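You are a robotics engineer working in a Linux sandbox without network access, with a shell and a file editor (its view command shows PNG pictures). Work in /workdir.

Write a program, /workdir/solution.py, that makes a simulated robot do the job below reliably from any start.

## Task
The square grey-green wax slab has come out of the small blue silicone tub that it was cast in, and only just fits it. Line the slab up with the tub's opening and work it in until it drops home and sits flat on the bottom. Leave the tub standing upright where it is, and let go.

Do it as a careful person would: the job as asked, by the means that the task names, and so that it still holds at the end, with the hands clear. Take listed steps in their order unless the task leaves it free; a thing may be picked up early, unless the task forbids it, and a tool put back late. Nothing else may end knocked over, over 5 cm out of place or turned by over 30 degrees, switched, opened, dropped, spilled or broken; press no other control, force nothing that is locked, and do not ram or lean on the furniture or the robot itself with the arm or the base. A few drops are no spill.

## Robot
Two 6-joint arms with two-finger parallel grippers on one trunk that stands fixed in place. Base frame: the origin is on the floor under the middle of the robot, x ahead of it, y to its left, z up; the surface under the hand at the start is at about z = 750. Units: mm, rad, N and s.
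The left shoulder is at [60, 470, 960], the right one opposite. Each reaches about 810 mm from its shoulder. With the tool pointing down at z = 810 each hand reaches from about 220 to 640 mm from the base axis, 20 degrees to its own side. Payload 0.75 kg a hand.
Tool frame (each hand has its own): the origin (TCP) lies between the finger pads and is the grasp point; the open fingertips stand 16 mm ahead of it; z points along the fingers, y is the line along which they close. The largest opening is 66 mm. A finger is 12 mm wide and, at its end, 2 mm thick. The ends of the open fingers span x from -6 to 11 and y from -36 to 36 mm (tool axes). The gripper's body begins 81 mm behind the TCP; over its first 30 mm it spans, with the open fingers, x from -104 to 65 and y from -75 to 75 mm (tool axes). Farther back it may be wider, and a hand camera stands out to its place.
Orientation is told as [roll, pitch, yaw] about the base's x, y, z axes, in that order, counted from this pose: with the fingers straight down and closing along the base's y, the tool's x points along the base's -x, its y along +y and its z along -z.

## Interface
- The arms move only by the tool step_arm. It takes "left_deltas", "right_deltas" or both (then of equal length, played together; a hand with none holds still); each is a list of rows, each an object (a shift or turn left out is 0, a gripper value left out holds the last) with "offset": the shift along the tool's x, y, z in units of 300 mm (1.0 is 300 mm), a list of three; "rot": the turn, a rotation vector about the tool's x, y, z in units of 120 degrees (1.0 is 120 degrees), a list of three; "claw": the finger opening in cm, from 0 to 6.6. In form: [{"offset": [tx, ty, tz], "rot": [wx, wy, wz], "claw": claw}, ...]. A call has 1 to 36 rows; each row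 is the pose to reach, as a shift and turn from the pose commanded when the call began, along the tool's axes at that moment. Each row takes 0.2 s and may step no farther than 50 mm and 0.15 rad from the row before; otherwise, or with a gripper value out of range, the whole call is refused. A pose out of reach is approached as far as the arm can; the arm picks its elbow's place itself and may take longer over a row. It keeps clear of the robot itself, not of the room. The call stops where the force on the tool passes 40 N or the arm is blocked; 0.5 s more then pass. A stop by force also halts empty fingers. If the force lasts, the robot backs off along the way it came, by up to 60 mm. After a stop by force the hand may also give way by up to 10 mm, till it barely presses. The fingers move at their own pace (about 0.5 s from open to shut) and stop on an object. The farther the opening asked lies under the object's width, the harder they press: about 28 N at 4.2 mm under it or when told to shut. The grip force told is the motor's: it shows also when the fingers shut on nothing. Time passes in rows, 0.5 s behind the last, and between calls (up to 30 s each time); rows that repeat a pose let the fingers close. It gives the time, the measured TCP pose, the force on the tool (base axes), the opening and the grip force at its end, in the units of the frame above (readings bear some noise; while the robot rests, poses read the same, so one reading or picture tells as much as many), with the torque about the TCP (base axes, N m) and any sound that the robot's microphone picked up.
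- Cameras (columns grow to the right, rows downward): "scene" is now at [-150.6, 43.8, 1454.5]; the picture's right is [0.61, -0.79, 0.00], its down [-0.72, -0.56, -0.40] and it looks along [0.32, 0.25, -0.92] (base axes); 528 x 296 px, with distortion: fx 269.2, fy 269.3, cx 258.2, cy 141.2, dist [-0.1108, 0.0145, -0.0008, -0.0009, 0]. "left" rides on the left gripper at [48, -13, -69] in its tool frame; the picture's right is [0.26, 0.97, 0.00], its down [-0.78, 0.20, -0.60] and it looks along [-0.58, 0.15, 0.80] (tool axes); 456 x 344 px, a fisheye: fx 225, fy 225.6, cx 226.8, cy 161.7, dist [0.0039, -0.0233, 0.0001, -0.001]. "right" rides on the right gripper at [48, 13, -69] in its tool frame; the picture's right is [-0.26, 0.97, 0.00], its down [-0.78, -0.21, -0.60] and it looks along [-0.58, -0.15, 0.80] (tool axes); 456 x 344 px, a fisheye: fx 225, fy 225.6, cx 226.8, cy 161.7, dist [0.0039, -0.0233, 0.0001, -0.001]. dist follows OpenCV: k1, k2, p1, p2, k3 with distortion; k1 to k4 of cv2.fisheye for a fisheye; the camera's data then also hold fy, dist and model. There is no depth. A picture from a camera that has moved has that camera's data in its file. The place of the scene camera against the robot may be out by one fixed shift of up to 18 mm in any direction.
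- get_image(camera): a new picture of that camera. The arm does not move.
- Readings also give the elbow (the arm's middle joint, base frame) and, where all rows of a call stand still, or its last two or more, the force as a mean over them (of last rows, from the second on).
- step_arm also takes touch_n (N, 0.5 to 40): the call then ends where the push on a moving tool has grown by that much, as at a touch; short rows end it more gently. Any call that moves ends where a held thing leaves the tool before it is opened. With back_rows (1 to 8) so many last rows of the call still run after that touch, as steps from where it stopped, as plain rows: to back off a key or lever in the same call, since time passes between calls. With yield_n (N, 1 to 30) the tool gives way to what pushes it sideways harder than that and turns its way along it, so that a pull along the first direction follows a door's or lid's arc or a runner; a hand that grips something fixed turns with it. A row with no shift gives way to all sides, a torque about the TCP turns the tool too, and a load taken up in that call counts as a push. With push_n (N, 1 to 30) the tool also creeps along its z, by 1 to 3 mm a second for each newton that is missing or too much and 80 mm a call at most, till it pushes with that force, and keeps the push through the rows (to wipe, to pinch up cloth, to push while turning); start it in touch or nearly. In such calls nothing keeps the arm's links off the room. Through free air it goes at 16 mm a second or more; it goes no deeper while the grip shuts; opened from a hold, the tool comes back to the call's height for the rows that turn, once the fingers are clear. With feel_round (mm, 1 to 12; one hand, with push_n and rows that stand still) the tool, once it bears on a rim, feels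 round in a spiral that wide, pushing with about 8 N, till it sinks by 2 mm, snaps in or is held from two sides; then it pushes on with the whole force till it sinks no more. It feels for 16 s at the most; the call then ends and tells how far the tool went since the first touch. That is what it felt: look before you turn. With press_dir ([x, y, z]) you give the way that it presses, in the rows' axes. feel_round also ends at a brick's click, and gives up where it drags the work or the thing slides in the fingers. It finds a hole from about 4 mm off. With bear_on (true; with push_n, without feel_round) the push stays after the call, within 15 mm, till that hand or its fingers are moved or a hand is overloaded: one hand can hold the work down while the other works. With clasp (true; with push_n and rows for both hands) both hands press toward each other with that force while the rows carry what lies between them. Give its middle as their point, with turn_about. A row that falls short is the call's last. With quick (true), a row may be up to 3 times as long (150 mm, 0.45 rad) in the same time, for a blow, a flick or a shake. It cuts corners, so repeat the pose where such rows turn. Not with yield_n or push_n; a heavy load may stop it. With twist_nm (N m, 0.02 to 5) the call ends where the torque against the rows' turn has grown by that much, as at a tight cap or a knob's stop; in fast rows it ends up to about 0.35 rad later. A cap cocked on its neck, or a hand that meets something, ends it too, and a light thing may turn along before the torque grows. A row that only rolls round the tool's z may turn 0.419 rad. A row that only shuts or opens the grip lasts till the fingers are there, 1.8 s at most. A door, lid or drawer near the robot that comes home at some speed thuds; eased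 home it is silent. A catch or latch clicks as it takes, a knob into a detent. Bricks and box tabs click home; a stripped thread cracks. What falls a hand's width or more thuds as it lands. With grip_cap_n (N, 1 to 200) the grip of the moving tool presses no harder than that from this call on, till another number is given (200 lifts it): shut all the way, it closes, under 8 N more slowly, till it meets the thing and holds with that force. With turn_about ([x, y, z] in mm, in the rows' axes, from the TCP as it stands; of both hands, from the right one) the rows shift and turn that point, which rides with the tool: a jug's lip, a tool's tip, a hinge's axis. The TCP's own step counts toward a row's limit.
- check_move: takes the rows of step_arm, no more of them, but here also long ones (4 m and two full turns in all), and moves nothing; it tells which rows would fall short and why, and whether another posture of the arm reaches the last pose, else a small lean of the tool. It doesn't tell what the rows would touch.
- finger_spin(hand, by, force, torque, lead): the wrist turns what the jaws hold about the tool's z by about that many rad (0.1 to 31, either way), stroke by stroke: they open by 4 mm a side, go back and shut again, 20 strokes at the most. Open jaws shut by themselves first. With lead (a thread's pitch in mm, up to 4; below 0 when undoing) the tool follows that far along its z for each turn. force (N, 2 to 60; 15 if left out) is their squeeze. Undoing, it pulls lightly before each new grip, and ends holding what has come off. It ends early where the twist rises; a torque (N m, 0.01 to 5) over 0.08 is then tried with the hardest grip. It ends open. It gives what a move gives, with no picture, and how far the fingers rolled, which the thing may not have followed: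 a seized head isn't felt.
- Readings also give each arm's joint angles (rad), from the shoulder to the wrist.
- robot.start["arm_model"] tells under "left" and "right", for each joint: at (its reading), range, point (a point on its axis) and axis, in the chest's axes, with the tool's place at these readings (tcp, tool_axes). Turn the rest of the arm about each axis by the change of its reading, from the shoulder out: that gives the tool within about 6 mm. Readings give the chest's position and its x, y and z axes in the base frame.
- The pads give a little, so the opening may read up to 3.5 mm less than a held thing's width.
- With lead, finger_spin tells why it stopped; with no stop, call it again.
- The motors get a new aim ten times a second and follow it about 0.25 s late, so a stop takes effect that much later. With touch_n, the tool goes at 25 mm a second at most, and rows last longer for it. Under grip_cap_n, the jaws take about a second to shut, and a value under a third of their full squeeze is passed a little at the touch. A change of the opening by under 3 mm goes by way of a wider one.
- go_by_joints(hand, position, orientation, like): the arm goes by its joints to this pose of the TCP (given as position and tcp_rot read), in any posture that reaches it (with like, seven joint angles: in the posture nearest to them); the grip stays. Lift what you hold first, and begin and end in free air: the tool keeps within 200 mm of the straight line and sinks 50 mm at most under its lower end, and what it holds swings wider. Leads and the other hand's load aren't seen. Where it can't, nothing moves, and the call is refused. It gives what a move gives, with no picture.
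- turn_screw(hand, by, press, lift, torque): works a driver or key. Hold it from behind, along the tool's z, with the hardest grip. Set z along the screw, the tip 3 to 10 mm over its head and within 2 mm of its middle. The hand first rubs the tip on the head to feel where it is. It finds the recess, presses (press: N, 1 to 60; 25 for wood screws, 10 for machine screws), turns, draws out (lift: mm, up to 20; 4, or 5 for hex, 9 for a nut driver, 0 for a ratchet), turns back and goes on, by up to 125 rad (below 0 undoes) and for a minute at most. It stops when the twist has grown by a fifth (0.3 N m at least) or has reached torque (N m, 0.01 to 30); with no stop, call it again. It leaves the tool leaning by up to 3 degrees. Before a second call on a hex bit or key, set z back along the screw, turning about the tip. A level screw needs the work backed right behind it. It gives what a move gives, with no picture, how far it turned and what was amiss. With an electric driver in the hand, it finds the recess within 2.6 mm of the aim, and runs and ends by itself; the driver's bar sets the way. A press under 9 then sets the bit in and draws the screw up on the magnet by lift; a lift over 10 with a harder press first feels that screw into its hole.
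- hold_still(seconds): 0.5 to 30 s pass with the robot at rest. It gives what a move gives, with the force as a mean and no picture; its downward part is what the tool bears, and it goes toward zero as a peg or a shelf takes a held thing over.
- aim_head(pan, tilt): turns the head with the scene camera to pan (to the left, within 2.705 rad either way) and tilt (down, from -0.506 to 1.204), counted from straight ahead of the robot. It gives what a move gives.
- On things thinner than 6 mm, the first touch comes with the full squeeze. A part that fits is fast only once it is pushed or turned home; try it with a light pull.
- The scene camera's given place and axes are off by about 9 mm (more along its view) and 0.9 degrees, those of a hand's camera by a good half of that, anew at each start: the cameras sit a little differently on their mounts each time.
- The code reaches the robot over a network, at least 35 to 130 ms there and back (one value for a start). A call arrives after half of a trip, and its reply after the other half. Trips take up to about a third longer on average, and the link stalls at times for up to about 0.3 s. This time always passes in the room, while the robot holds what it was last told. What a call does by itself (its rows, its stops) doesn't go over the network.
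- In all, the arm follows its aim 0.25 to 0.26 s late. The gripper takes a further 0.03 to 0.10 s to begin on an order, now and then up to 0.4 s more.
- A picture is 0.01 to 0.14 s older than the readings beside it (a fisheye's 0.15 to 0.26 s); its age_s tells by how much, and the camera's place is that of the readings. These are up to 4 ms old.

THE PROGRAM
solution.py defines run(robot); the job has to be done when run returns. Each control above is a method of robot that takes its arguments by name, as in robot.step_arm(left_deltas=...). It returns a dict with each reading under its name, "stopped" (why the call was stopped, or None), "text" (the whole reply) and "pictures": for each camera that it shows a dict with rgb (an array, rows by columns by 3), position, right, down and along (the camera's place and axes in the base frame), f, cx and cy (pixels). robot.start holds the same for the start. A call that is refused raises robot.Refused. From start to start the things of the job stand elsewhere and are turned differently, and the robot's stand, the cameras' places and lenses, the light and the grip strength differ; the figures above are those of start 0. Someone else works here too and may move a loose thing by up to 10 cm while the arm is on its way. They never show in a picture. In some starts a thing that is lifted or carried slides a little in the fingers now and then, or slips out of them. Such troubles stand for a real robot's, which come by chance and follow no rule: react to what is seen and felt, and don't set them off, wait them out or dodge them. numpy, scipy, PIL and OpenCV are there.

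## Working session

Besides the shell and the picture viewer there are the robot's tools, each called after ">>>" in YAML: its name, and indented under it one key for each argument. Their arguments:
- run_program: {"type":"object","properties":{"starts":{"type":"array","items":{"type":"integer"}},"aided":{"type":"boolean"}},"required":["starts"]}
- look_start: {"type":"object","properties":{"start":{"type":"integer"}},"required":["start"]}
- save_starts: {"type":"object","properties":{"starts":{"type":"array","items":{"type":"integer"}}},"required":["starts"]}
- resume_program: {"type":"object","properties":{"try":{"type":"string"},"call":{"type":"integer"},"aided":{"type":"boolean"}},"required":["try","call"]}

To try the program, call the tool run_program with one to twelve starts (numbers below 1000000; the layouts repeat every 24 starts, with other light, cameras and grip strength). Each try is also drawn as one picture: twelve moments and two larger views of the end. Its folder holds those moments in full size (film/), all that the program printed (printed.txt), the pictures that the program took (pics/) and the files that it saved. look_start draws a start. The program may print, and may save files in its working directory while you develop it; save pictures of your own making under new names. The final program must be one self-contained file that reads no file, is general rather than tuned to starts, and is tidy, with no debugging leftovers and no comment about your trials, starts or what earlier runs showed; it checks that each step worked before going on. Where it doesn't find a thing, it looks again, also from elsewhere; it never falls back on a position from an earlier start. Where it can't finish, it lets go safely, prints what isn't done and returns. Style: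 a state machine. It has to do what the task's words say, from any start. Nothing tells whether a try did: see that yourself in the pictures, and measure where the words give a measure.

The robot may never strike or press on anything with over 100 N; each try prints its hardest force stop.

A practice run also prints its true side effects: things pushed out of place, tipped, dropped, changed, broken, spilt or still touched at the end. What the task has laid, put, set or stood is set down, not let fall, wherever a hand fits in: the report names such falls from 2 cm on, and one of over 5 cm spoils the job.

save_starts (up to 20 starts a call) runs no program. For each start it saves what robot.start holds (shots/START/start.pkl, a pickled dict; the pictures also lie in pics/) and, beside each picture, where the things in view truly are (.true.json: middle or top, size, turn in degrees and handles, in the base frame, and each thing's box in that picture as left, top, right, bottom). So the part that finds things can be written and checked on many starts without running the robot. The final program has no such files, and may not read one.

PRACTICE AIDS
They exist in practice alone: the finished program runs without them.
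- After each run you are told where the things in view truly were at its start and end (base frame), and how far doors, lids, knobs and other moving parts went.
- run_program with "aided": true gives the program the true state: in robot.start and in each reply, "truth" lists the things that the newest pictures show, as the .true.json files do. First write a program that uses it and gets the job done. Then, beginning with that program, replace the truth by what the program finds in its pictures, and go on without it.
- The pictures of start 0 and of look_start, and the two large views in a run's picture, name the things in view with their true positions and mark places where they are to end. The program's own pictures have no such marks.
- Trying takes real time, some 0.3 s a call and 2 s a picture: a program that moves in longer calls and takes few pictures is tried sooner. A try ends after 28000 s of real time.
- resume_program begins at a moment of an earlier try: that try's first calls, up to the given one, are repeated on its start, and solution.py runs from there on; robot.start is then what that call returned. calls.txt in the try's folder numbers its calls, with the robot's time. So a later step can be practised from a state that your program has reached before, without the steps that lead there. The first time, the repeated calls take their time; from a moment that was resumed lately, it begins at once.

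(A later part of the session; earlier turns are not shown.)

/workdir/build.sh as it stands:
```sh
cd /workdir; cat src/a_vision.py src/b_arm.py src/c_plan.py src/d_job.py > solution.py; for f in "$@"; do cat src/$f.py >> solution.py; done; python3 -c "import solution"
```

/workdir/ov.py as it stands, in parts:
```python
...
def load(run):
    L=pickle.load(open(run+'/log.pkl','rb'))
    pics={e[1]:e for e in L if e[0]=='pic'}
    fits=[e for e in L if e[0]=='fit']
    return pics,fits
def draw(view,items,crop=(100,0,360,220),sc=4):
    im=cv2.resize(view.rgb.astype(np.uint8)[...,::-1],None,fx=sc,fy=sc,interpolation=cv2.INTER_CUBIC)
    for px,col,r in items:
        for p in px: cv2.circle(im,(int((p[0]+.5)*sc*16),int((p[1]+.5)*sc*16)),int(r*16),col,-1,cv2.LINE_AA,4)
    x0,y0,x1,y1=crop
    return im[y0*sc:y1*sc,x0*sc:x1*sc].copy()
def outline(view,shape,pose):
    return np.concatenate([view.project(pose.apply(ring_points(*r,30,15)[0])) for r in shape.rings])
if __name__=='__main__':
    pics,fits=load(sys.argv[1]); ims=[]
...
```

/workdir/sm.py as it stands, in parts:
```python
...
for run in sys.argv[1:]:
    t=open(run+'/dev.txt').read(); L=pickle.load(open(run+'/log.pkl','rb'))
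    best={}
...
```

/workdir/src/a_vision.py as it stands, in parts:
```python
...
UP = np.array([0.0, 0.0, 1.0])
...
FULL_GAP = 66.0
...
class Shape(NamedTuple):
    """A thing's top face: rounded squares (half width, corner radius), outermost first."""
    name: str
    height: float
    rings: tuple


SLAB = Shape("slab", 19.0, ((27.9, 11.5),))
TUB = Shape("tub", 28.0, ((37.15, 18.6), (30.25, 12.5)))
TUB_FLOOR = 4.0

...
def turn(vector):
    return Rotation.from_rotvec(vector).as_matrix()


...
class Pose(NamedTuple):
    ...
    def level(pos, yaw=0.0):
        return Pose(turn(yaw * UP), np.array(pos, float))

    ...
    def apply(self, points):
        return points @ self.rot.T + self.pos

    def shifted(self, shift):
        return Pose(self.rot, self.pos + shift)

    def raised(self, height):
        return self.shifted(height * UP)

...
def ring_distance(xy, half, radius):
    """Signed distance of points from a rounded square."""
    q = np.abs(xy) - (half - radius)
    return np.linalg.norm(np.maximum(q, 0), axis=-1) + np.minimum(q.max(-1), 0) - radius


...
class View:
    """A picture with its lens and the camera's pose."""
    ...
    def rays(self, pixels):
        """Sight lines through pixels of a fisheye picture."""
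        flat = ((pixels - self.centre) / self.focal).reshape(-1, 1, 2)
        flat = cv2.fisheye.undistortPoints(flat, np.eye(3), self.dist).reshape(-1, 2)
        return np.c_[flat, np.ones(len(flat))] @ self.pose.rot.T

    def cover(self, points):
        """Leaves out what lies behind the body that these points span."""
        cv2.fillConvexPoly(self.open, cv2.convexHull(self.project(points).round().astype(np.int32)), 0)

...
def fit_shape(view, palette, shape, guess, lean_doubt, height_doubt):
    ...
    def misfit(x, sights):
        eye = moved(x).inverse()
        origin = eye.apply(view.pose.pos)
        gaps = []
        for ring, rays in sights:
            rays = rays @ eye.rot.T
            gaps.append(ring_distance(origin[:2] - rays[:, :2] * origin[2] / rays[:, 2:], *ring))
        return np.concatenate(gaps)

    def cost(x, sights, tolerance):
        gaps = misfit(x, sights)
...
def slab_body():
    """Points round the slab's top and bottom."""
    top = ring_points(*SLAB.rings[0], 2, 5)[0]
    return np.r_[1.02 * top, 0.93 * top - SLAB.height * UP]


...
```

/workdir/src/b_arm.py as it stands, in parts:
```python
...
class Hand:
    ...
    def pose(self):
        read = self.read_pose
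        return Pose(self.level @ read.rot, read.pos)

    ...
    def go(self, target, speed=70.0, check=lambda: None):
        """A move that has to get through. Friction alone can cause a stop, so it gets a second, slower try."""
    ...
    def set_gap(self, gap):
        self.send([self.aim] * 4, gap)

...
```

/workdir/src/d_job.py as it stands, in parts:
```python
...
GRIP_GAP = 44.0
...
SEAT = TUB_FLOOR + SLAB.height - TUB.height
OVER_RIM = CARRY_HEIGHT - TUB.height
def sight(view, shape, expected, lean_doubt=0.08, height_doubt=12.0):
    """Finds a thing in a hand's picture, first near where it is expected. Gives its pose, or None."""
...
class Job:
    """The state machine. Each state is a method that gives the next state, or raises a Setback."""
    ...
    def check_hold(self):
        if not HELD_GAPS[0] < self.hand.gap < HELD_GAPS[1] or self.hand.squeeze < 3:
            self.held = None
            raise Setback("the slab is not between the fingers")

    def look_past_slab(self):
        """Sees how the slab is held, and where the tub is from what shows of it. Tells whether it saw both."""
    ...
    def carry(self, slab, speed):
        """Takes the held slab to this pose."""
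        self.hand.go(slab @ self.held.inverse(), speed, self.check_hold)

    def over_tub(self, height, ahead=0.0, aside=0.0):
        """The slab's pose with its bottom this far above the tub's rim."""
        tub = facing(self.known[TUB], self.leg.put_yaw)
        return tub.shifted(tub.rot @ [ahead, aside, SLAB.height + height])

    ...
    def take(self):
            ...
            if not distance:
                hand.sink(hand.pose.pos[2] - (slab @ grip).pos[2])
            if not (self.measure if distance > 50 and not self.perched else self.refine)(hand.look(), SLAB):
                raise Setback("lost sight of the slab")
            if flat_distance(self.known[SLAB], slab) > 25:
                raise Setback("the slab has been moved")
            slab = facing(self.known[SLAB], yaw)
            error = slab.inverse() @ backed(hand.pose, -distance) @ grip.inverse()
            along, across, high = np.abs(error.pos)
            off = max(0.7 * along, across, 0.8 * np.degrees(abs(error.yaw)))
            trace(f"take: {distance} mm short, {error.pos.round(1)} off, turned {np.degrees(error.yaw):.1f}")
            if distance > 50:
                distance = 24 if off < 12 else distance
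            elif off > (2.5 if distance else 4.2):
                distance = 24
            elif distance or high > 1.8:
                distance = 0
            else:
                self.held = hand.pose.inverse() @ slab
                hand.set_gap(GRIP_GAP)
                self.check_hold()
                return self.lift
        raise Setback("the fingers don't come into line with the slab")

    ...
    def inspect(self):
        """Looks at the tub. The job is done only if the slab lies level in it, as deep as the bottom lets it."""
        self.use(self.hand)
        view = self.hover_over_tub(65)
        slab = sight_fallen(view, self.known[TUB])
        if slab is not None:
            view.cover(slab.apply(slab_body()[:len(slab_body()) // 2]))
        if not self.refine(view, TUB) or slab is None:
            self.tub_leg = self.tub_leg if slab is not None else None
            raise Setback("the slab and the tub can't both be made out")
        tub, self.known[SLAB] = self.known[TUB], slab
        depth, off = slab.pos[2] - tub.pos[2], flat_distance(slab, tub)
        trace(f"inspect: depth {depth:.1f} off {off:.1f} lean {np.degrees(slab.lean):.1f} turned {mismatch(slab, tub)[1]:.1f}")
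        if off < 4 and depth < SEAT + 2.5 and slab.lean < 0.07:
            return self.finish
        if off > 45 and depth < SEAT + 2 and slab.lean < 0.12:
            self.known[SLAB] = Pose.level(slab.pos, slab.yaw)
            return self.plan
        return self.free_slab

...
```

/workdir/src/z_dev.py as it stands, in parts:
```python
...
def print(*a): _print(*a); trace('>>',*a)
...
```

View /workdir/m.png

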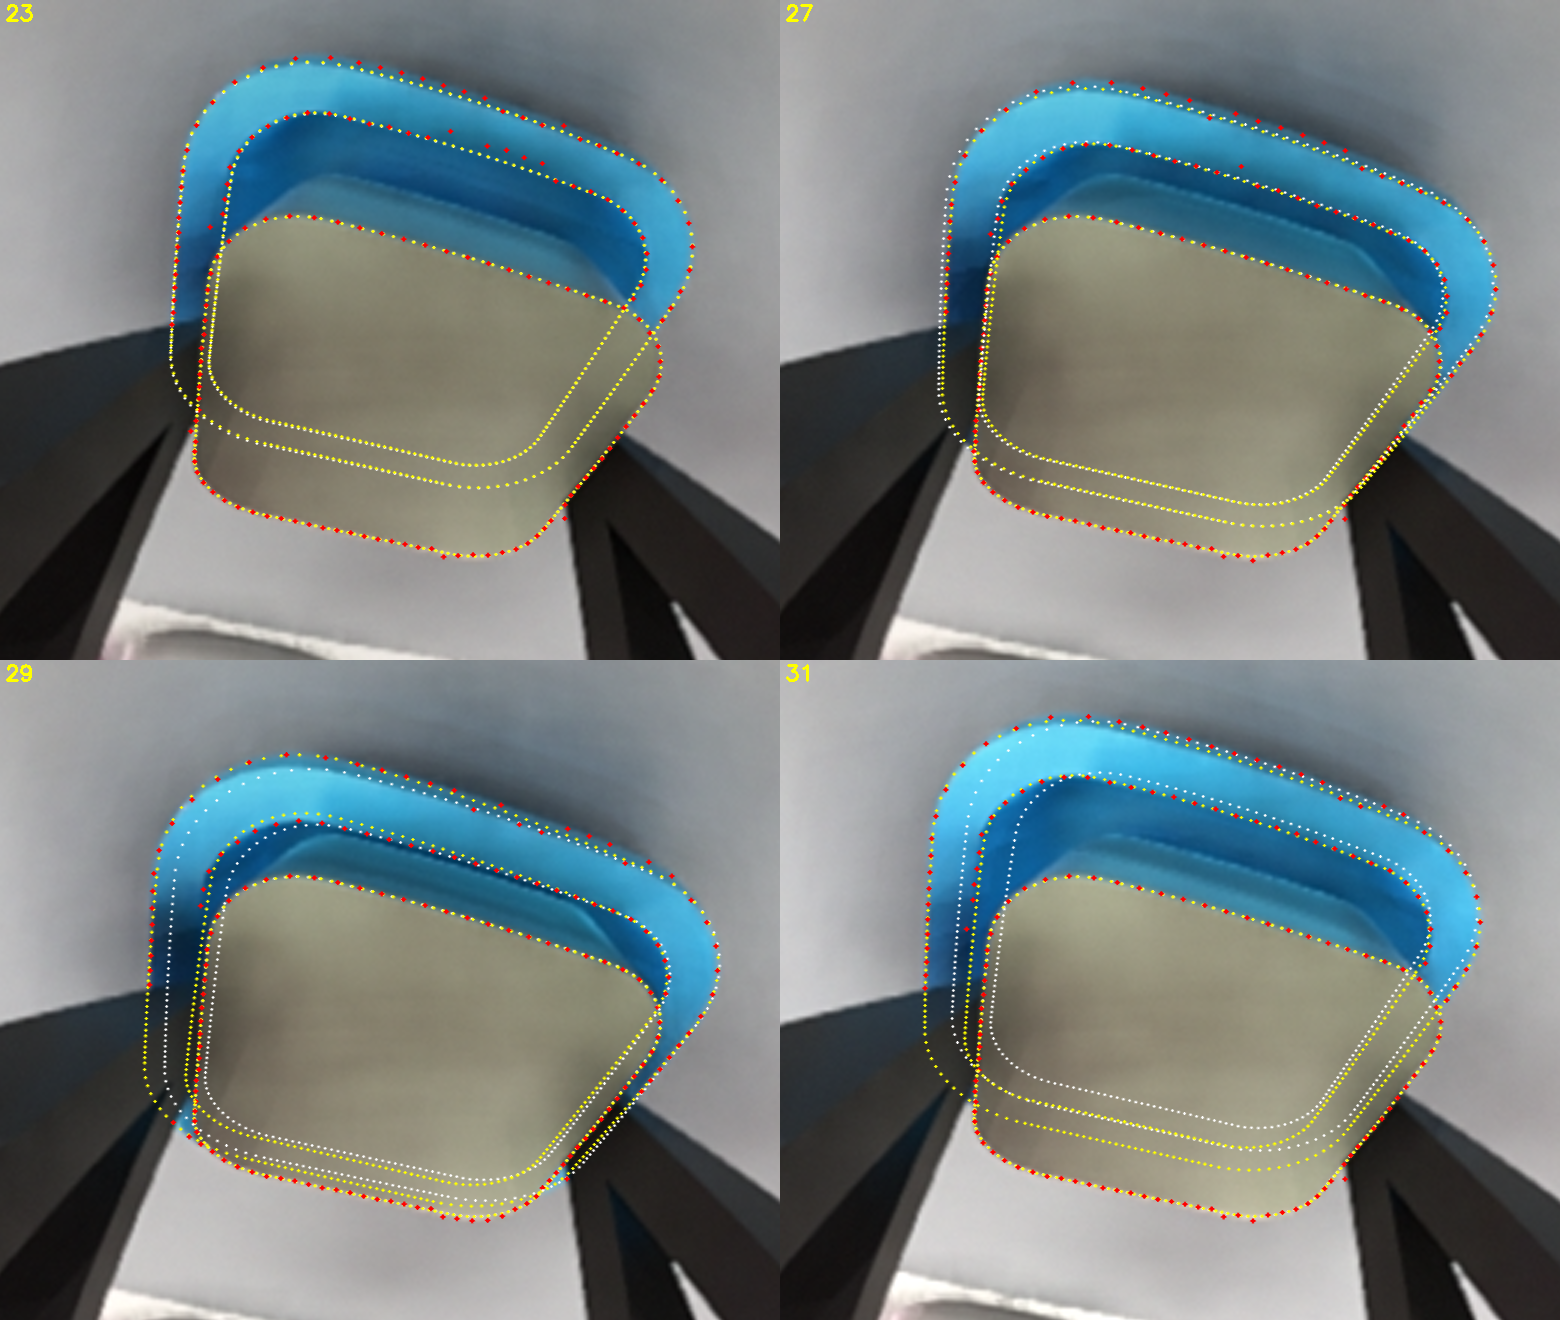

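```bash
cd /workdir; python3 - <<'E'
p='/workdir/src/a_vision.py'; s=open(p).read()
s=s.replace('''    """A thing's top face: rounded squares (half width, corner radius), outermost first."""
    name: str
    height: float
    rings: tuple
''','''    """A thing's top face: rounded squares (half width, corner radius), outermost first.

    Where the thin side of a flange shows, its lower edge may be taken for the outline.
    """
    name: str
    height: float
    rings: tuple
    flange: float = 0.0
''')
s=s.replace('((37.15, 18.6), (30.25, 12.5)))','((37.15, 18.6), (30.25, 12.5)), flange=4.0)')
s=s.replace('''            rays = rays @ eye.rot.T
            gaps.append(ring_distance(origin[:2] - rays[:, :2] * origin[2] / rays[:, 2:], *ring))
''','''            rays = rays @ eye.rot.T
            top, low = (ring_distance(origin[:2] - rays[:, :2] * (origin[2] + depth) / rays[:, 2:], *ring)
                        for depth in (0.0, shape.flange * (ring is shape.rings[0])))
            gaps.append(np.where((low < top) & (low + top > 0), low, top))
''')
open(p,'w').write(s)
E
cat > t_rel.py <<'E'
import sys,pickle,glob,numpy as np
from multiprocessing import Pool
def trace(*a): pass
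for f in 'a_vision b_arm c_plan d_job'.split(): exec(open(f'src/{f}.py').read())
np.set_printoptions(suppress=True,linewidth=200,precision=2)
cases=[]
for run in sorted(glob.glob('runs/01[0-2]_*')):
    L=pickle.load(open(run+'/log.pkl','rb')); pics={e[1]:e for e in L if e[0]=='pic'}
    for n,p in pics.items():
        T={t['name']:t for t in p[4]}
        if 'grey-green wax slab' not in T or 'blue silicone tub' not in T: continue
        s,t=(np.array(T[k]['centre']) for k in('grey-green wax slab','blue silicone tub'))
        fs=[e for e in L if e[0]=='fit' and e[1]==n and e[2]=='slab']; ft=[e for e in L if e[0]=='fit' and e[1]==n and e[2]=='tub']
        if fs and ft and s[2]>770 and np.linalg.norm((s-t)[:2])<30 and T['blue silicone tub']['tilt']==0:
            cases.append((run[5:],n,p[3],max(fs,key=lambda e:e[8]),ft[0],s-t+[0,0,9.5-14]))
cases=cases[::int(sys.argv[1])]
_fit=fit_shape; S=[]
def fit_shape(*a):
    r=_fit(*a); S.append(r.share); return r
def one(a):
    global TUB
    (run,n,pic,fs,ft,rel),fl=a
    TUB=TUB._replace(flange=fl); S.clear()
    v=View(pic,Pose(*ft[3])); slab=Pose(*fs[7]); v.cover(slab.apply(slab_body()))
    t=sight(v,TUB,Pose(*ft[4]),ft[5],ft[6])
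    return np.r_[(slab.pos-t.pos-rel) if t else [9,9,9],max(S),S[0]]
for fl in map(float,sys.argv[2:]):
    with Pool(2) as P: R=np.array(P.map(one,[(c,fl) for c in cases]))
    e=R[:,:3]-[0,0,np.median(R[:,2])]
    print(fl,len(R),'share mean/min/p10',R[:,3].mean().round(3),R[:,3].min().round(2),np.percentile(R[:,3],10).round(2),'zmed',np.median(R[:,2]).round(2),'xy rms',np.sqrt((e[:,:2]**2).sum(1).mean()).round(2),'z rms',e[:,2].std().round(2))
    for i in np.argsort(-np.linalg.norm(e,axis=1))[:4]: print('   ',cases[i][:2],R[i])
E
time python3 t_rel.py 1 0 2.5 4
```

```text
0.0 120 share mean/min/p10 0.856 0.61 0.69 zmed 0.12 xy rms 1.11 z rms 0.94
    ('012_start225', 29) [-3.38 -4.75  7.3   0.8   0.71]
    ('011_start19', 37) [-3.67 -4.57  6.1   0.62  0.6 ]
    ('011_start19', 29) [ 2.54 -1.32 -0.05  0.69  0.67]
    ('011_start19', 66) [ 2.43 -1.43 -0.27  0.64  0.64]
2.5 120 share mean/min/p10 0.893 0.65 0.75 zmed 0.09 xy rms 0.63 z rms 0.37
    ('011_start19', 64) [ 1.78 -1.72 -0.51  0.67  0.61]
    ('011_start19', 62) [ 1.87 -1.54 -0.63  0.65  0.6 ]
    ('011_start19', 49) [ 2.12 -1.28  0.19  0.68  0.66]
    ('010_start16', 23) [ 0.96 -0.92 -0.13  1.    1.  ]
4.0 120 share mean/min/p10 0.884 0.65 0.74 zmed 0.1 xy rms 0.6 z rms 0.37
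    ('011_start19', 62) [ 1.87 -1.54 -0.63  0.65  0.64]
    ('011_start19', 49) [ 2.12 -1.28  0.19  0.68  0.65]
    ('010_start16', 23) [ 0.97 -0.91 -0.13  1.    1.  ]
    ('012_start629', 23) [ 0.84  0.43 -0.65  0.94  0.94]
real	2m51.084s
user	5m13.137s
sys	0m0.553s
```

```bash
cd /workdir; python3 - <<'E'
p='/workdir/src/a_vision.py'; s=open(p).read()
s=s.replace('flange=4.0','flange=3.2'); open(p,'w').write(s)
p='/workdir/src/d_job.py'; s=open(p).read()
s=s.replace('''            along, across, high = np.abs(error.pos)
            off = max(0.7 * along, across, 0.8 * np.degrees(abs(error.yaw)))
''','''            along, across, high = error.pos
            off = max(0.7 * abs(along), abs(across), 0.8 * np.degrees(abs(error.yaw)))
''')
s=s.replace('''            elif off > (2.5 if distance else 4.2):
                distance = 24
            elif distance or high > 1.8:
                distance = 0
''','''            elif distance:
                distance = 0 if off < 2.5 else distance
            elif off > 4.2 or not -3.2 < high < 2.0:
                distance = 24
''')
s=s.replace("if off < 4 and depth < SEAT + 2.5 and slab.lean < 0.07:","if off < 4 and depth < SEAT + 2 and slab.lean < 0.1:")
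open(p,'w').write(s)
E
cat > src/y_prov.py <<'E'


# ======== development only: staged mishaps, chosen by the start number
import os as _os, re as _re
_m=_re.search(r'start(\d+)',_os.getcwd()); _S=int(_m.group(1)) if _m else 0
_DROPS={0:(0,9,0),1:(10,0,0),2:(-10,0,0),3:(0,-20,10),4:(0,0,45),5:(1,1,17),6:(0,42,0),7:(-42,0,10),8:(14,14,0),9:(30,-30,20),10:(0,32,5),11:(42,0,0),12:(0,0,11),13:(-20,5,30),14:(0,55,30),15:(6,-6,5)}
_done=[]
_ft=Job.find_tub
def find_tub(self):
    k=_S//2400-100
    if k in _DROPS and not _done:
        _done.append(1); a,b,y=_DROPS[k]
        self.hand.level=self.tub_level[self.hand]; self.tub_leg=self.leg
        self.carry(self.over_tub(OVER_RIM),55); self.look_past_slab()
        p=self.over_tub(OVER_RIM-3,a,b); self.carry(Pose(turn(np.radians(y)*UP)@p.rot,p.pos),35)
        self.hand.set_gap(FULL_GAP); self.hand.go(self.hand.pose.raised(14)); self.hand.set_gap(GRIP_GAP); self.check_hold()
    if k in (20,21,22,23) and not _done:
        _done.append(1); d=np.array({20:(0,95,0),21:(-70,-60,0),22:(60,-70,0),23:(30,25,0)}[k],float)
        t=self.known[TUB]; self.known[TUB]=Pose.level(t.pos+d,t.yaw+0.4); self.in_scene[TUB]=self.in_scene[TUB].shifted(d)
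    return _ft(self)
Job.find_tub=find_tub
_fs=Job.find_slab
def find_slab(self):
    k=_S//2400-100
    if k in (24,25,26) and not _done:
        _done.append(1); d=np.array({24:(0,95,0),25:(-70,60,0),26:(60,70,0)}[k],float)
        t=self.known[SLAB]; self.known[SLAB]=Pose.level(t.pos+d,t.yaw+0.4); self.in_scene[SLAB]=self.in_scene[SLAB].shifted(d)
    return _fs(self)
Job.find_slab=find_slab
E
sh build.sh y_prov z_dev
python3 -c "
for k,l in ((0,15),(1,7),(2,21),(3,10),(4,16),(5,6),(6,18),(7,0)): print((100+k)*2400+l,end=', ')"
```

```text
240015, 242407, 244821, 247210, 249616, 252006, 254418, 256800, 
```

>>> run_program:
  starts: [240015,242407,244821,247210,249616,252006,254418,256800]
  aided: true

```text
start 240015: the program ran to its end; ended at 152 s after 82 calls; force stops 0; side effects: none; picture: runs/013_start240015/film.png
truly, at the start (base frame, mm): grey-green wax slab middle [364.0, 174.0, 759.0], turned -171.0 degrees; blue tub top [358.0, 55.0, 754.0], turned 3.0 degrees; blue silicone tub middle [358.0, 55.0, 764.0], turned 3.0 degrees; seven-cup succulent mould middle [611.0, -13.0, 836.0], turned -80.0 degrees; kitchen scale tare button middle [589.0, 120.0, 769.0], slid to -0.0 (shut 0.0, open 2.0); round candle glass middle [610.0, 310.0, 773.0], turned -90.0 degrees; brown mailer box middle [602.0, 450.0, 763.0], turned -88.0 degrees; tabbed wick middle [650.0, 365.0, 785.0], turned -90.0 degrees; tool case lid middle [673.0, -25.0, 815.0], turned to -0.0 degrees (shut 0.0, open 100.0); tabbed wick middle [682.0, 377.0, 785.0], turned -90.0 degrees; white tool case middle [673.0, -25.0, 778.0], turned -90.0 degrees; round candle glass middle [700.0, 315.0, 773.0], turned -90.0 degrees; pink heart mould middle [634.0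, -191.0, 756.0], turned -87.0 degrees; rubber stamp middle [710.0, 450.0, 789.0], turned -85.0 degrees
truly, at the end (base frame, mm): grey-green wax slab middle [357.0, 56.0, 763.0], turned 93.0 degrees; blue tub top [358.0, 55.0, 754.0], turned 3.0 degrees; blue silicone tub middle [358.0, 55.0, 764.0], turned 3.0 degrees; round candle glass middle [610.0, 310.0, 773.0], turned -90.0 degrees; small flower mould middle [584.0, -483.0, 756.0], turned -65.0 degrees; brown mailer box middle [602.0, 450.0, 763.0], turned -88.0 degrees; flat daisy mould middle [623.0, -411.0, 755.0], turned -77.0 degrees; cactus mould middle [588.0, -538.0, 769.0], turned -90.0 degrees; kitchen scale tare button middle [589.0, 120.0, 769.0], slid to -0.0 (shut 0.0, open 2.0); pink heart mould middle [634.0, -191.0, 756.0], turned -87.0 degrees; tabbed wick middle [682.0, 377.0, 785.0], turned -90.0 degrees; round candle glass middle [700.0, 315.0, 773.0], turned -90.0 degrees; heat dial middle [628.0, -584.0, 778.0], turned to 0.0 degrees (shut 0.0, open 252.0)
truly, parts that move: kitchen scale tare button slides from 0 (shut) to 2 (open) mm: -0 at the start, -0 to -0 on the way, -0 at the end; tool case lid turns from 0 (shut) to 100 (open) degrees: -0 at the start, -0 to -0 on the way, -0 at the end; heat dial turns from 0 (shut) to 252 (open) degrees: 0 at the start, 0 to 0 on the way, 0 at the end
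find_tub: the slab is not between the fingers
Done: the slab sits flat on the bottom of the upright tub, and the hands are clear.

start 242407: the program ran to its end; ended at 134 s after 80 calls; force stops 0; side effects: none; picture: runs/013_start242407/film.png
truly, at the start (base frame, mm): grey-green wax slab middle [372.0, 51.0, 759.0], turned 32.0 degrees; blue tub top [338.0, -160.0, 754.0], turned -164.0 degrees; pink heart mould middle [634.0, -291.0, 756.0], turned -87.0 degrees; blue silicone tub middle [338.0, -160.0, 764.0], turned -164.0 degrees; seven-cup succulent mould middle [611.0, -113.0, 836.0], turned -80.0 degrees; lime wax heart middle [726.0, -383.0, 810.0], turned 159.0 degrees; flat daisy mould middle [623.0, -511.0, 755.0], turned -77.0 degrees; lime wax heart middle [746.0, -380.0, 808.0], turned 27.0 degrees; tool case lid middle [673.0, -125.0, 815.0], turned to -0.0 degrees (shut 0.0, open 100.0); rose-shaped wax succulent middle [701.0, -418.0, 759.0], turned -90.0 degrees; ochre wax heart middle [716.0, -352.0, 754.0], turned 110.0 degrees; tulip glass of lime hearts middle [736.0, -389.0, 777.0], turned -39.0 degrees; pointed wax succulent middle [702.0, -449.0, 758.0], turned -90.0 degrees; small flower mould middle [584.0, -583.0, 756.0], turned -65.0 degrees; green wax cactus middle [728.0, -295.0, 764.0], turned -82.0 degrees; tulip glass of sage hearts middle [749.0, -438.0, 777.0], turned -56.0 degrees
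truly, at the end (base frame, mm): grey-green wax slab middle [339.0, -164.0, 763.0], turned 16.0 degrees; blue tub top [338.0, -163.0, 754.0], turned -163.0 degrees; blue silicone tub middle [338.0, -163.0, 764.0], turned -163.0 degrees; brown mailer box middle [602.0, 350.0, 763.0], turned -88.0 degrees; round candle glass middle [610.0, 210.0, 773.0], turned -90.0 degrees; pink heart mould middle [634.0, -291.0, 756.0], turned -87.0 degrees; seven-cup succulent mould middle [611.0, -113.0, 836.0], turned -80.0 degrees; ink pad middle [650.0, 495.0, 758.0], turned -90.0 degrees; flat daisy mould middle [623.0, -511.0, 755.0], turned -77.0 degrees; small flower mould middle [584.0, -583.0, 756.0], turned -65.0 degrees; rubber stamp middle [710.0, 350.0, 789.0], turned -85.0 degrees
truly, parts that move: tool case lid turns from 0 (shut) to 100 (open) degrees: -0 at the start, -0 to -0 on the way, -0 at the end; kitchen scale tare button slides from 0 (shut) to 2 (open) mm: -0 at the start, -0 to -0 on the way, -0 at the end
find_tub: the slab is not between the fingers
Done: the slab sits flat on the bottom of the upright tub, and the hands are clear.

start 244821: the program ran to its end; ended at 151 s after 78 calls; force stops 0; side effects: none; picture: runs/013_start244821/film.png
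truly, at the start (base frame, mm): grey-green wax slab middle [454.0, 184.0, 759.0], turned -53.0 degrees; blue tub top [414.0, 33.0, 754.0], turned -126.0 degrees; blue silicone tub middle [414.0, 33.0, 764.0], turned -126.0 degrees; seven-cup succulent mould middle [561.0, -13.0, 836.0], turned -80.0 degrees; tool case lid middle [623.0, -25.0, 815.0], turned to -0.0 degrees (shut 0.0, open 100.0); round candle glass middle [560.0, 310.0, 773.0], turned -90.0 degrees; white tool case middle [623.0, -25.0, 778.0], turned -90.0 degrees; tabbed wick middle [600.0, 365.0, 785.0], turned -90.0 degrees; pink heart mould middle [584.0, -191.0, 756.0], turned -87.0 degrees; kitchen scale middle [625.0, 175.0, 759.0], turned -90.0 degrees; brown mailer box middle [552.0, 450.0, 763.0], turned -88.0 degrees; round candle glass middle [650.0, 315.0, 773.0], turned -90.0 degrees; plain white heart tealight middle [699.0, -104.0, 764.0], turned -90.0 degrees; green wax cactus middle [678.0, -195.0, 764.0], turned -82.0 degrees
truly, at the end (base frame, mm): grey-green wax slab middle [413.0, 34.0, 763.0], turned -126.0 degrees; blue tub top [414.0, 34.0, 754.0], turned -126.0 degrees; round candle glass middle [560.0, 310.0, 773.0], turned -90.0 degrees; brown mailer box middle [552.0, 450.0, 763.0], turned -88.0 degrees; small flower mould middle [534.0, -483.0, 756.0], turned -65.0 degrees; flat daisy mould middle [573.0, -411.0, 755.0], turned -77.0 degrees; cactus mould middle [538.0, -538.0, 769.0], turned -90.0 degrees; blue silicone tub middle [414.0, 34.0, 764.0], turned -126.0 degrees; tabbed wick middle [632.0, 377.0, 785.0], turned -90.0 degrees; pink heart mould middle [584.0, -191.0, 756.0], turned -87.0 degrees; round candle glass middle [650.0, 315.0, 773.0],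 turned -90.0 degrees; rose-shaped wax succulent middle [651.0, -318.0, 759.0], turned -90.0 degrees; pointed wax succulent middle [652.0, -349.0, 758.0], turned -90.0 degrees; lime wax heart middle [676.0, -283.0, 810.0], turned 159.0 degrees; heat dial middle [578.0, -584.0, 778.0], turned to 0.0 degrees (shut 0.0, open 252.0); tabbed wick middle [664.0, 389.0, 785.0], turned -90.0 degrees
truly, parts that move: tool case lid turns from 0 (shut) to 100 (open) degrees: -0 at the start, -0 to -0 on the way, -0 at the end; kitchen scale tare button slides from 0 (shut) to 2 (open) mm: -0 at the start, -0 to -0 on the way, -0 at the end; heat dial turns from 0 (shut) to 252 (open) degrees: 0 at the start, 0 to 0 on the way, 0 at the end
find_tub: the slab is not between the fingers
Done: the slab sits flat on the bottom of the upright tub, and the hands are clear.

start 247210: the program ran to its end; ended at 152 s after 80 calls; force stops 0; side effects: none; picture: runs/013_start247210/film.png
truly, at the start (base frame, mm): grey-green wax slab middle [302.0, 26.0, 759.0], turned 154.0 degrees; blue tub top [444.0, -192.0, 754.0], turned -1.0 degrees; kitchen scale tare button middle [539.0, 70.0, 769.0], slid to -0.0 (shut 0.0, open 2.0); blue silicone tub middle [444.0, -192.0, 764.0], turned -1.0 degrees; seven-cup succulent mould middle [561.0, -63.0, 836.0], turned -80.0 degrees; round candle glass middle [560.0, 260.0, 773.0], turned -90.0 degrees; pink heart mould middle [584.0, -241.0, 756.0], turned -87.0 degrees; kitchen scale middle [625.0, 125.0, 759.0], turned -90.0 degrees; tool case lid middle [623.0, -75.0, 815.0], turned to -0.0 degrees (shut 0.0, open 100.0); white tool case middle [623.0, -75.0, 778.0], turned -90.0 degrees; lime wax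 heart middle [676.0, -333.0, 810.0], turned 159.0 degrees; flat daisy mould middle [573.0, -461.0, 755.0], turned -77.0 degrees; green wax cactus middle [678.0, -245.0, 764.0], turned -82.0 degrees; rose-shaped wax succulent middle [651.0, -368.0, 759.0], turned -90.0 degrees; round candle glass middle [650.0, 265.0, 773.0], turned -90.0 degrees; tulip glass of lime hearts middle [686.0, -339.0, 777.0], turned -39.0 degrees
truly, at the end (base frame, mm): grey-green wax slab middle [443.0, -192.0, 763.0], turned 90.0 degrees; blue tub top [442.0, -193.0, 754.0], turned -1.0 degrees; blue silicone tub middle [442.0, -193.0, 764.0], turned -1.0 degrees; brown mailer box middle [552.0, 400.0, 763.0], turned -88.0 degrees; round candle glass middle [560.0, 260.0, 773.0], turned -90.0 degrees; flat daisy mould middle [573.0, -461.0, 755.0], turned -77.0 degrees; pink heart mould middle [584.0, -241.0, 756.0], turned -87.0 degrees; small flower mould middle [534.0, -533.0, 756.0], turned -65.0 degrees; cactus mould middle [537.0, -588.0, 769.0], turned -90.0 degrees; seven-cup succulent mould middle [561.0, -63.0, 836.0], turned -80.0 degrees; lime wax heart middle [676.0, -333.0, 810.0], turned 159.0 degrees; rose-shaped wax succulent middle [651.0, -368.0, 759.0], turned -90.0 degrees; ink pad middle [600.0, 545.0, 758.0], turned -90.0 degrees; round candle glass middle [650.0, 265.0, 773.0], turned -90.0 degrees; kitchen scale tare button middle [539.0, 70.0, 769.0], slid to -0.0 (shut 0.0, open 2.0); pointed wax succulent middle [652.0, -399.0, 758.0], turned -90.0 degrees
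truly, parts that move: kitchen scale tare button slides from 0 (shut) to 2 (open) mm: -0 at the start, -0 to -0 on the way, -0 at the end; tool case lid turns from 0 (shut) to 100 (open) degrees: -0 at the start, -0 to -0 on the way, -0 at the end
find_tub: the slab is not between the fingers
Done: the slab sits flat on the bottom of the upright tub, and the hands are clear.

start 249616: the program ran to its end; ended at 150 s after 77 calls; force stops 0; side effects: none; picture: runs/013_start249616/film.png
truly, at the start (base frame, mm): grey-green wax slab middle [384.0, 86.0, 759.0], turned 111.0 degrees; blue tub top [285.0, 22.0, 754.0], turned 43.0 degrees; blue silicone tub middle [285.0, 22.0, 764.0], turned 43.0 degrees; seven-cup succulent mould middle [561.0, -13.0, 836.0], turned -80.0 degrees; tool case lid middle [623.0, -25.0, 815.0], turned to -0.0 degrees (shut 0.0, open 100.0); round candle glass middle [560.0, 310.0, 773.0], turned -90.0 degrees; pink heart mould middle [584.0, -191.0, 756.0], turned -87.0 degrees; white tool case middle [623.0, -25.0, 778.0], turned -90.0 degrees; tabbed wick middle [600.0, 365.0, 785.0], turned -90.0 degrees; brown mailer box middle [552.0, 450.0, 763.0], turned -88.0 degrees; kitchen scale middle [625.0, 175.0, 759.0], turned -90.0 degrees; round candle glass middle [650.0, 315.0, 773.0], turned -90.0 degrees; green wax cactus middle [678.0, -195.0, 764.0], turned -82.0 degrees; plain white heart tealight middle [699.0, -103.0, 764.0], turned -90.0 degrees; rose-shaped wax succulent middle [651.0, -318.0, 759.0], turned -90.0 degrees
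truly, at the end (base frame, mm): grey-green wax slab middle [285.0, 24.0, 763.0], turned 133.0 degrees; blue tub top [285.0, 23.0, 754.0], turned 43.0 degrees; round candle glass middle [560.0, 310.0, 773.0], turned -90.0 degrees; brown mailer box middle [552.0, 450.0, 763.0], turned -88.0 degrees; small flower mould middle [535.0, -483.0, 756.0], turned -65.0 degrees; flat daisy mould middle [573.0, -411.0, 755.0], turned -77.0 degrees; cactus mould middle [538.0, -538.0, 769.0], turned -90.0 degrees; blue silicone tub middle [285.0, 23.0, 764.0], turned 43.0 degrees; kitchen scale tare button middle [539.0, 120.0, 769.0], slid to -0.0 (shut 0.0, open 2.0); pink heart mould middle [584.0, -191.0, 756.0], turned -87.0 degrees; round candle glass middle [650.0, 315.0, 773.0], turned -90.0 degrees; rose-shaped wax succulent middle [651.0, -318.0, 759.0], turned -90.0 degrees; pointed wax succulent middle [652.0, -349.0, 758.0], turned -90.0 degrees; lime wax heart middle [676.0, -283.0, 810.0], turned 159.0 degrees; kitchen scale middle [625.0, 175.0, 759.0], turned -90.0 degrees; rubber stamp middle [660.0, 450.0, 789.0], turned -85.0 degrees
truly, parts that move: tool case lid turns from 0 (shut) to 100 (open) degrees: -0 at the start, -0 to -0 on the way, -0 at the end; heat dial turns from 0 (shut) to 252 (open) degrees: 0 at the start, 0 to 0 on the way, 0 at the end; kitchen scale tare button slides from 0 (shut) to 2 (open) mm: -0 at the start, -0 to -0 on the way, -0 at the end
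find_tub: the slab is not between the fingers
Done: the slab sits flat on the bottom of the upright tub, and the hands are clear.

start 252006: the program ran to its end; ended at 76 s after 35 calls; force stops 0; side effects: none; picture: runs/013_start252006/film.png
truly, at the start (base frame, mm): grey-green wax slab middle [404.0, 60.0, 759.0], turned 115.0 degrees; blue tub top [348.0, -68.0, 754.0], turned 104.0 degrees; seven-cup succulent mould middle [511.0, -63.0, 836.0], turned -80.0 degrees; kitchen scale tare button middle [489.0, 70.0, 769.0], slid to -0.0 (shut 0.0, open 2.0); blue silicone tub middle [348.0, -68.0, 764.0], turned 104.0 degrees; round candle glass middle [510.0, 260.0, 773.0], turned -90.0 degrees; tool case lid middle [573.0, -75.0, 815.0], turned to -0.0 degrees (shut 0.0, open 100.0); pink heart mould middle [534.0, -241.0, 756.0], turned -87.0 degrees; kitchen scale middle [575.0, 125.0, 759.0], turned -90.0 degrees; white tool case middle [573.0, -75.0, 778.0], turned -90.0 degrees; round candle glass middle [600.0, 265.0, 773.0], turned -90.0 degrees; tabbed wick middle [582.0, 327.0, 785.0], turned -90.0 degrees; green wax cactus middle [628.0, -245.0, 764.0], turned -82.0 degrees; lime wax heart middle [626.0, -333.0, 810.0], turned 159.0 degrees; plain white heart tealight middle [649.0, -154.0, 764.0], turned -90.0 degrees; black plastic spacer middle [648.0, -187.0, 753.0], turned -174.0 degrees
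truly, at the end (base frame, mm): grey-green wax slab middle [349.0, -69.0, 763.0], turned 108.0 degrees; blue tub top [348.0, -68.0, 754.0], turned 106.0 degrees; brown mailer box middle [502.0, 400.0, 763.0], turned -88.0 degrees; round candle glass middle [510.0, 260.0, 773.0], turned -90.0 degrees; pink heart mould middle [534.0, -241.0, 756.0], turned -87.0 degrees; flat daisy mould middle [523.0, -461.0, 755.0], turned -77.0 degrees; blue silicone tub middle [348.0, -68.0, 764.0], turned 106.0 degrees; small flower mould middle [484.0, -533.0, 756.0], turned -65.0 degrees; lime wax heart middle [626.0, -333.0, 810.0], turned 159.0 degrees; tabbed wick middle [614.0, 339.0, 785.0], turned -90.0 degrees; rose-shaped wax succulent middle [601.0, -368.0, 759.0], turned -90.0 degrees; round candle glass middle [600.0, 265.0, 773.0], turned -90.0 degrees; rubber stamp middle [610.0, 400.0, 789.0], turned -85.0 degrees; seven-cup succulent mould middle [511.0, -63.0, 836.0], turned -80.0 degrees; cactus mould middle [487.0, -588.0, 769.0], turned -90.0 degrees; pointed wax succulent middle [602.0, -399.0, 758.0], turned -90.0 degrees
truly, parts that move: kitchen scale tare button slides from 0 (shut) to 2 (open) mm: -0 at the start, -0 to -0 on the way, -0 at the end; tool case lid turns from 0 (shut) to 100 (open) degrees: -0 at the start, -0 to -0 on the way, -0 at the end
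find_tub: the slab is not between the fingers
Done: the slab sits flat on the bottom of the upright tub, and the hands are clear.

start 254418: the program ran to its end; ended at 349 s after 139 calls; force stops 0; side effects: none; picture: runs/013_start254418/film.png
truly, at the start (base frame, mm): grey-green wax slab middle [356.0, 36.0, 759.0], turned 61.0 degrees; blue tub top [415.0, -75.0, 754.0], turned -85.0 degrees; blue silicone tub middle [415.0, -75.0, 764.0], turned -85.0 degrees; kitchen scale tare button middle [589.0, 120.0, 769.0], slid to -0.0 (shut 0.0, open 2.0); seven-cup succulent mould middle [611.0, -13.0, 836.0], turned -80.0 degrees; round candle glass middle [610.0, 310.0, 773.0], turned -90.0 degrees; tool case lid middle [673.0, -25.0, 815.0], turned to -0.0 degrees (shut 0.0, open 100.0); kitchen scale middle [675.0, 175.0, 759.0], turned -90.0 degrees; pink heart mould middle [634.0, -191.0, 756.0], turned -87.0 degrees; white tool case middle [673.0, -25.0, 778.0], turned -90.0 degrees
truly, at the end (base frame, mm): grey-green wax slab middle [409.0, -25.0, 773.0], turned 5.0 degrees; blue tub top [415.0, -75.0, 754.0], turned -85.0 degrees; blue silicone tub middle [415.0, -75.0, 764.0], turned -85.0 degrees; round candle glass middle [610.0, 310.0, 773.0], turned -90.0 degrees; brown mailer box middle [602.0, 450.0, 763.0], turned -88.0 degrees; small flower mould middle [584.0, -483.0, 756.0], turned -65.0 degrees; flat daisy mould middle [623.0, -411.0, 755.0], turned -77.0 degrees; cactus mould middle [588.0, -538.0, 769.0], turned -90.0 degrees; kitchen scale tare button middle [589.0, 120.0, 769.0], slid to -0.0 (shut 0.0, open 2.0); pink heart mould middle [634.0, -191.0, 756.0], turned -87.0 degrees; round candle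 glass middle [700.0, 315.0, 773.0], turned -90.0 degrees; heat dial middle [628.0, -584.0, 778.0], turned to 0.0 degrees (shut 0.0, open 252.0); pointed wax succulent middle [702.0, -349.0, 758.0], turned -90.0 degrees; rose-shaped wax succulent middle [701.0, -318.0, 759.0], turned -90.0 degrees; white tissue middle [371.0, -758.0, 794.0], its own corners [[328.0, -749.0, 772.0], [338.0, -784.0, 779.0], [417.0, -773.0, 784.0], [402.0, -745.0, 763.0]], 47% lying open
truly, parts that move: kitchen scale tare button slides from 0 (shut) to 2 (open) mm: -0 at the start, -0 to -0 on the way, -0 at the end; tool case lid turns from 0 (shut) to 100 (open) degrees: -0 at the start, -0 to -0 on the way, -0 at the end; heat dial turns from 0 (shut) to 252 (open) degrees: 0 at the start, 0 to 0 on the way, 0 at the end
find_tub: the slab is not between the fingers
take: a pose is out of reach
take: a pose is out of reach
take: a pose is out of reach
take: a pose is out of reach
take: lost sight of the slab
take: a pose is out of reach
take: a pose is out of reach
take: a pose is out of reach
take: lost sight of the slab
take: a pose is out of reach
Not done: the slab has not been seen to sit on the bottom of the tub.

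start 256800: the program ran to its end; ended at 337 s after 148 calls; force stops 0; side effects: none; picture: runs/013_start256800/film.png
truly, at the start (base frame, mm): grey-green wax slab middle [252.0, 229.0, 759.0], turned 100.0 degrees; blue tub top [361.0, 18.0, 754.0], turned 80.0 degrees; blue silicone tub middle [361.0, 18.0, 764.0], turned 80.0 degrees; seven-cup succulent mould middle [511.0, -13.0, 836.0], turned -80.0 degrees; kitchen scale tare button middle [489.0, 120.0, 769.0], slid to -0.0 (shut 0.0, open 2.0); brown mailer box middle [502.0, 450.0, 763.0], turned -88.0 degrees; tool case lid middle [573.0, -25.0, 815.0], turned to -0.0 degrees (shut 0.0, open 100.0); tabbed wick middle [550.0, 365.0, 785.0], turned -90.0 degrees; round candle glass middle [510.0, 310.0, 773.0], turned -90.0 degrees; tabbed wick middle [582.0, 377.0, 785.0], turned -90.0 degrees; white tool case middle [573.0, -25.0, 778.0], turned -90.0 degrees; tabbed wick middle [614.0, 389.0, 785.0], turned -90.0 degrees; rubber stamp middle [610.0, 450.0, 789.0], turned -85.0 degrees; round candle glass middle [600.0, 315.0, 773.0], turned -90.0 degrees; ink pad middle [550.0, 595.0, 758.0], turned -90.0 degrees; pink heart mould middle [534.0, -191.0, 756.0], turned -87.0 degrees
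truly, at the end (base frame, mm): grey-green wax slab middle [311.0, 19.0, 774.0], turned 83.0 degrees; blue tub top [361.0, 18.0, 754.0], turned 80.0 degrees; round candle glass middle [510.0, 310.0, 773.0], turned -90.0 degrees; brown mailer box middle [502.0, 450.0, 763.0], turned -88.0 degrees; small flower mould middle [485.0, -483.0, 756.0], turned -65.0 degrees; flat daisy mould middle [523.0, -411.0, 755.0], turned -77.0 degrees; cactus mould middle [488.0, -538.0, 769.0], turned -90.0 degrees; kitchen scale tare button middle [489.0, 120.0, 769.0], slid to -0.0 (shut 0.0, open 2.0); pink heart mould middle [534.0, -191.0, 756.0], turned -87.0 degrees; round candle glass middle [600.0, 315.0, 773.0], turned -90.0 degrees; rose-shaped wax succulent middle [601.0, -318.0, 759.0], turned -90.0 degrees; pointed wax succulent middle [602.0, -349.0, 758.0], turned -90.0 degrees; lime wax heart middle [626.0, -283.0, 810.0], turned 159.0 degrees; lime wax heart middle [632.0, -295.0, 803.0], turned 77.0 degrees; kitchen scale middle [575.0, 175.0, 759.0], turned -90.0 degrees; rubber stamp middle [610.0, 450.0, 789.0], turned -85.0 degrees
truly, parts that move: kitchen scale tare button slides from 0 (shut) to 2 (open) mm: -0 at the start, -0 to -0 on the way, -0 at the end; tool case lid turns from 0 (shut) to 100 (open) degrees: -0 at the start, -0 to -0 on the way, -0 at the end; heat dial turns from 0 (shut) to 252 (open) degrees: 0 at the start, 0 to 0 on the way, 0 at the end
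find_tub: the slab is not between the fingers
inspect: the slab and the tub can't both be made out
take: lost sight of the slab
take: lost sight of the slab
find_slab: the slab is not in the hand camera's sight
find_slab: the slab is not in the hand camera's sight
find_slab: the slab is not in the hand camera's sight
find_slab: the slab is not in the hand camera's sight
find_slab: the slab is not in the hand camera's sight
find_slab: the slab is not in the hand camera's sight
find_slab: the slab is not in the hand camera's sight
Not done: the slab has not been seen to sit on the bottom of the tub.
```

```bash
cd /workdir; cat > ins.py <<'E'
# montage of the first inspect picture of each run, with best slab fit
import sys,re,pickle,cv2,numpy as np
sys.argv,runs=sys.argv[:1],sys.argv[1:]
exec(open('ov.py').read().split("if __name__")[0])
ims=[]
for run in runs:
    t=open(run+'/dev.txt').read(); pics,fits=load(run)
    for m in list(re.finditer(r'== inspect.*?#(\d+) pic',t,re.S))[:1]:
        n=int(m.group(1)); items=[]
        for name,shape,col in(('slab',SLAB,(0,0,255)),('tub',TUB,(0,255,255))):
            F=[f for f in fits if f[1]==n and f[2]==name]
            if F:
                f=max(F,key=lambda f:f[8]); view=View(pics[n][3],Pose(*f[3])); items.append((outline(view,shape,Pose(*f[7])),col,.8))
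                p=Pose(*f[7]); print(run[5:],n,name,round(f[8],2),p.pos.round(1),'lean',np.degrees(p.lean).round(1),[(x['centre'],x['tilt']) for x in pics[n][4] if x['name'] in({'slab':'grey-green wax slab','tub':'blue silicone tub'}[name],)])
        im=draw(view,items,crop=(110,10,340,250),sc=2)[::-1,::-1].copy(); cv2.putText(im,run[-6:],(5,20),0,.6,(0,255,255),2); ims.append(cv2.resize(im,(345,360),interpolation=cv2.INTER_AREA))
while len(ims)%4: ims.append(0*ims[0])
cv2.imwrite('m.png',np.vstack([np.hstack(ims[i:i+4]) for i in range(0,len(ims),4)]))
E
python3 ins.py runs/013_*; grep -h glance runs/013_*/dev.txt | awk '{print $2,$3}' | sort | uniq -c | awk '{printf "%s:%s(%s) ",$2,$3,$1}'
```

```text
013_start240015 33 slab 0.95 [363.7  55.5 782.5] lean 30.7 [([358.0, 61.0, 774.0], 32)]
013_start240015 33 tub 0.96 [363.   53.7 778.8] lean 0.4 [([358.0, 55.0, 764.0], 0)]
013_start242407 37 slab 0.96 [ 343.9 -159.6  783.5] lean 27.7 [([346.0, -159.0, 775.0], 33)]
013_start242407 37 tub 0.99 [ 339.9 -159.7  778.8] lean 0.1 [([338.0, -160.0, 764.0], 0)]
013_start244821 35 slab 0.9 [418.4  39.6 782.8] lean 33.2 [([408.0, 39.0, 775.0], 34)]
013_start244821 35 tub 0.86 [420.2  36.2 777.8] lean 0.6 [([414.0, 33.0, 764.0], 0)]
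013_start247210 33 slab 0.87 [ 445.6 -197.3  785. ] lean 37.7 [([442.0, -207.0, 777.0], 41)]
013_start247210 33 tub 0.97 [ 446.5 -188.1  778. ] lean 0.5 [([443.0, -192.0, 764.0], 0)]
013_start249616 33 slab 0.95 [286.3  13.7 796. ] lean 18.4 [([285.0, 18.0, 783.0], 19)]
013_start249616 33 tub 0.86 [286.2  14.4 782.8] lean 0.4 [([285.0, 22.0, 764.0], 0)]
013_start252006 33 slab 0.96 [351.5 -66.  775.2] lean 0.1 [([349.0, -69.0, 763.0], 0)]
013_start252006 33 tub 0.97 [350.7 -65.4 780.6] lean 0.1 [([348.0, -68.0, 764.0], 0)]
013_start254418 35 slab 0.52 [400.4 -18.8 785.1] lean 32.1 [([409.0, -25.0, 773.0], 46)]
013_start254418 35 tub 0.98 [412.5 -67.1 779.1] lean 0.2 [([415.0, -75.0, 764.0], 0)]
013_start256800 33 slab 0.47 [317.   20.5 777.3] lean 37.9 [([311.0, 19.0, 774.0], 50)]
013_start256800 33 tub 0.79 [362.6  21.5 781.4] lean 0.1 [([361.0, 18.0, 764.0], 0)]
slab:0.46(3) slab:0.47(4) slab:0.48(4) slab:0.49(3) slab:0.50(3) slab:0.52(3) slab:0.54(1) slab:0.59(1) slab:0.60(2) slab:0.61(16) slab:0.62(4) slab:0.67(1) slab:0.69(2) slab:0.70(1) slab:0.75(1) slab:0.80(1) slab:0.83(1) slab:0.85(1) slab:0.86(2) slab:0.88(2) slab:0.89(11) slab:0.90(2) tub:0.25(2) tub:0.26(1) tub:0.27(2) tub:0.28(2) tub:0.29(2) tub:0.30(3) tub:0.31(2) tub:0.32(1) tub:0.34(1) tub:0.37(2) tub:0.38(5) tub:0.47(1) tub:0.61(2) tub:0.64(6) tub:0.65(17) tub:0.66(9) tub:0.70(2) tub:0.71(2) tub:0.84(1) tub:0.86(1) tub:0.87(3) tub:0.89(1) tub:0.90(2) 
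```

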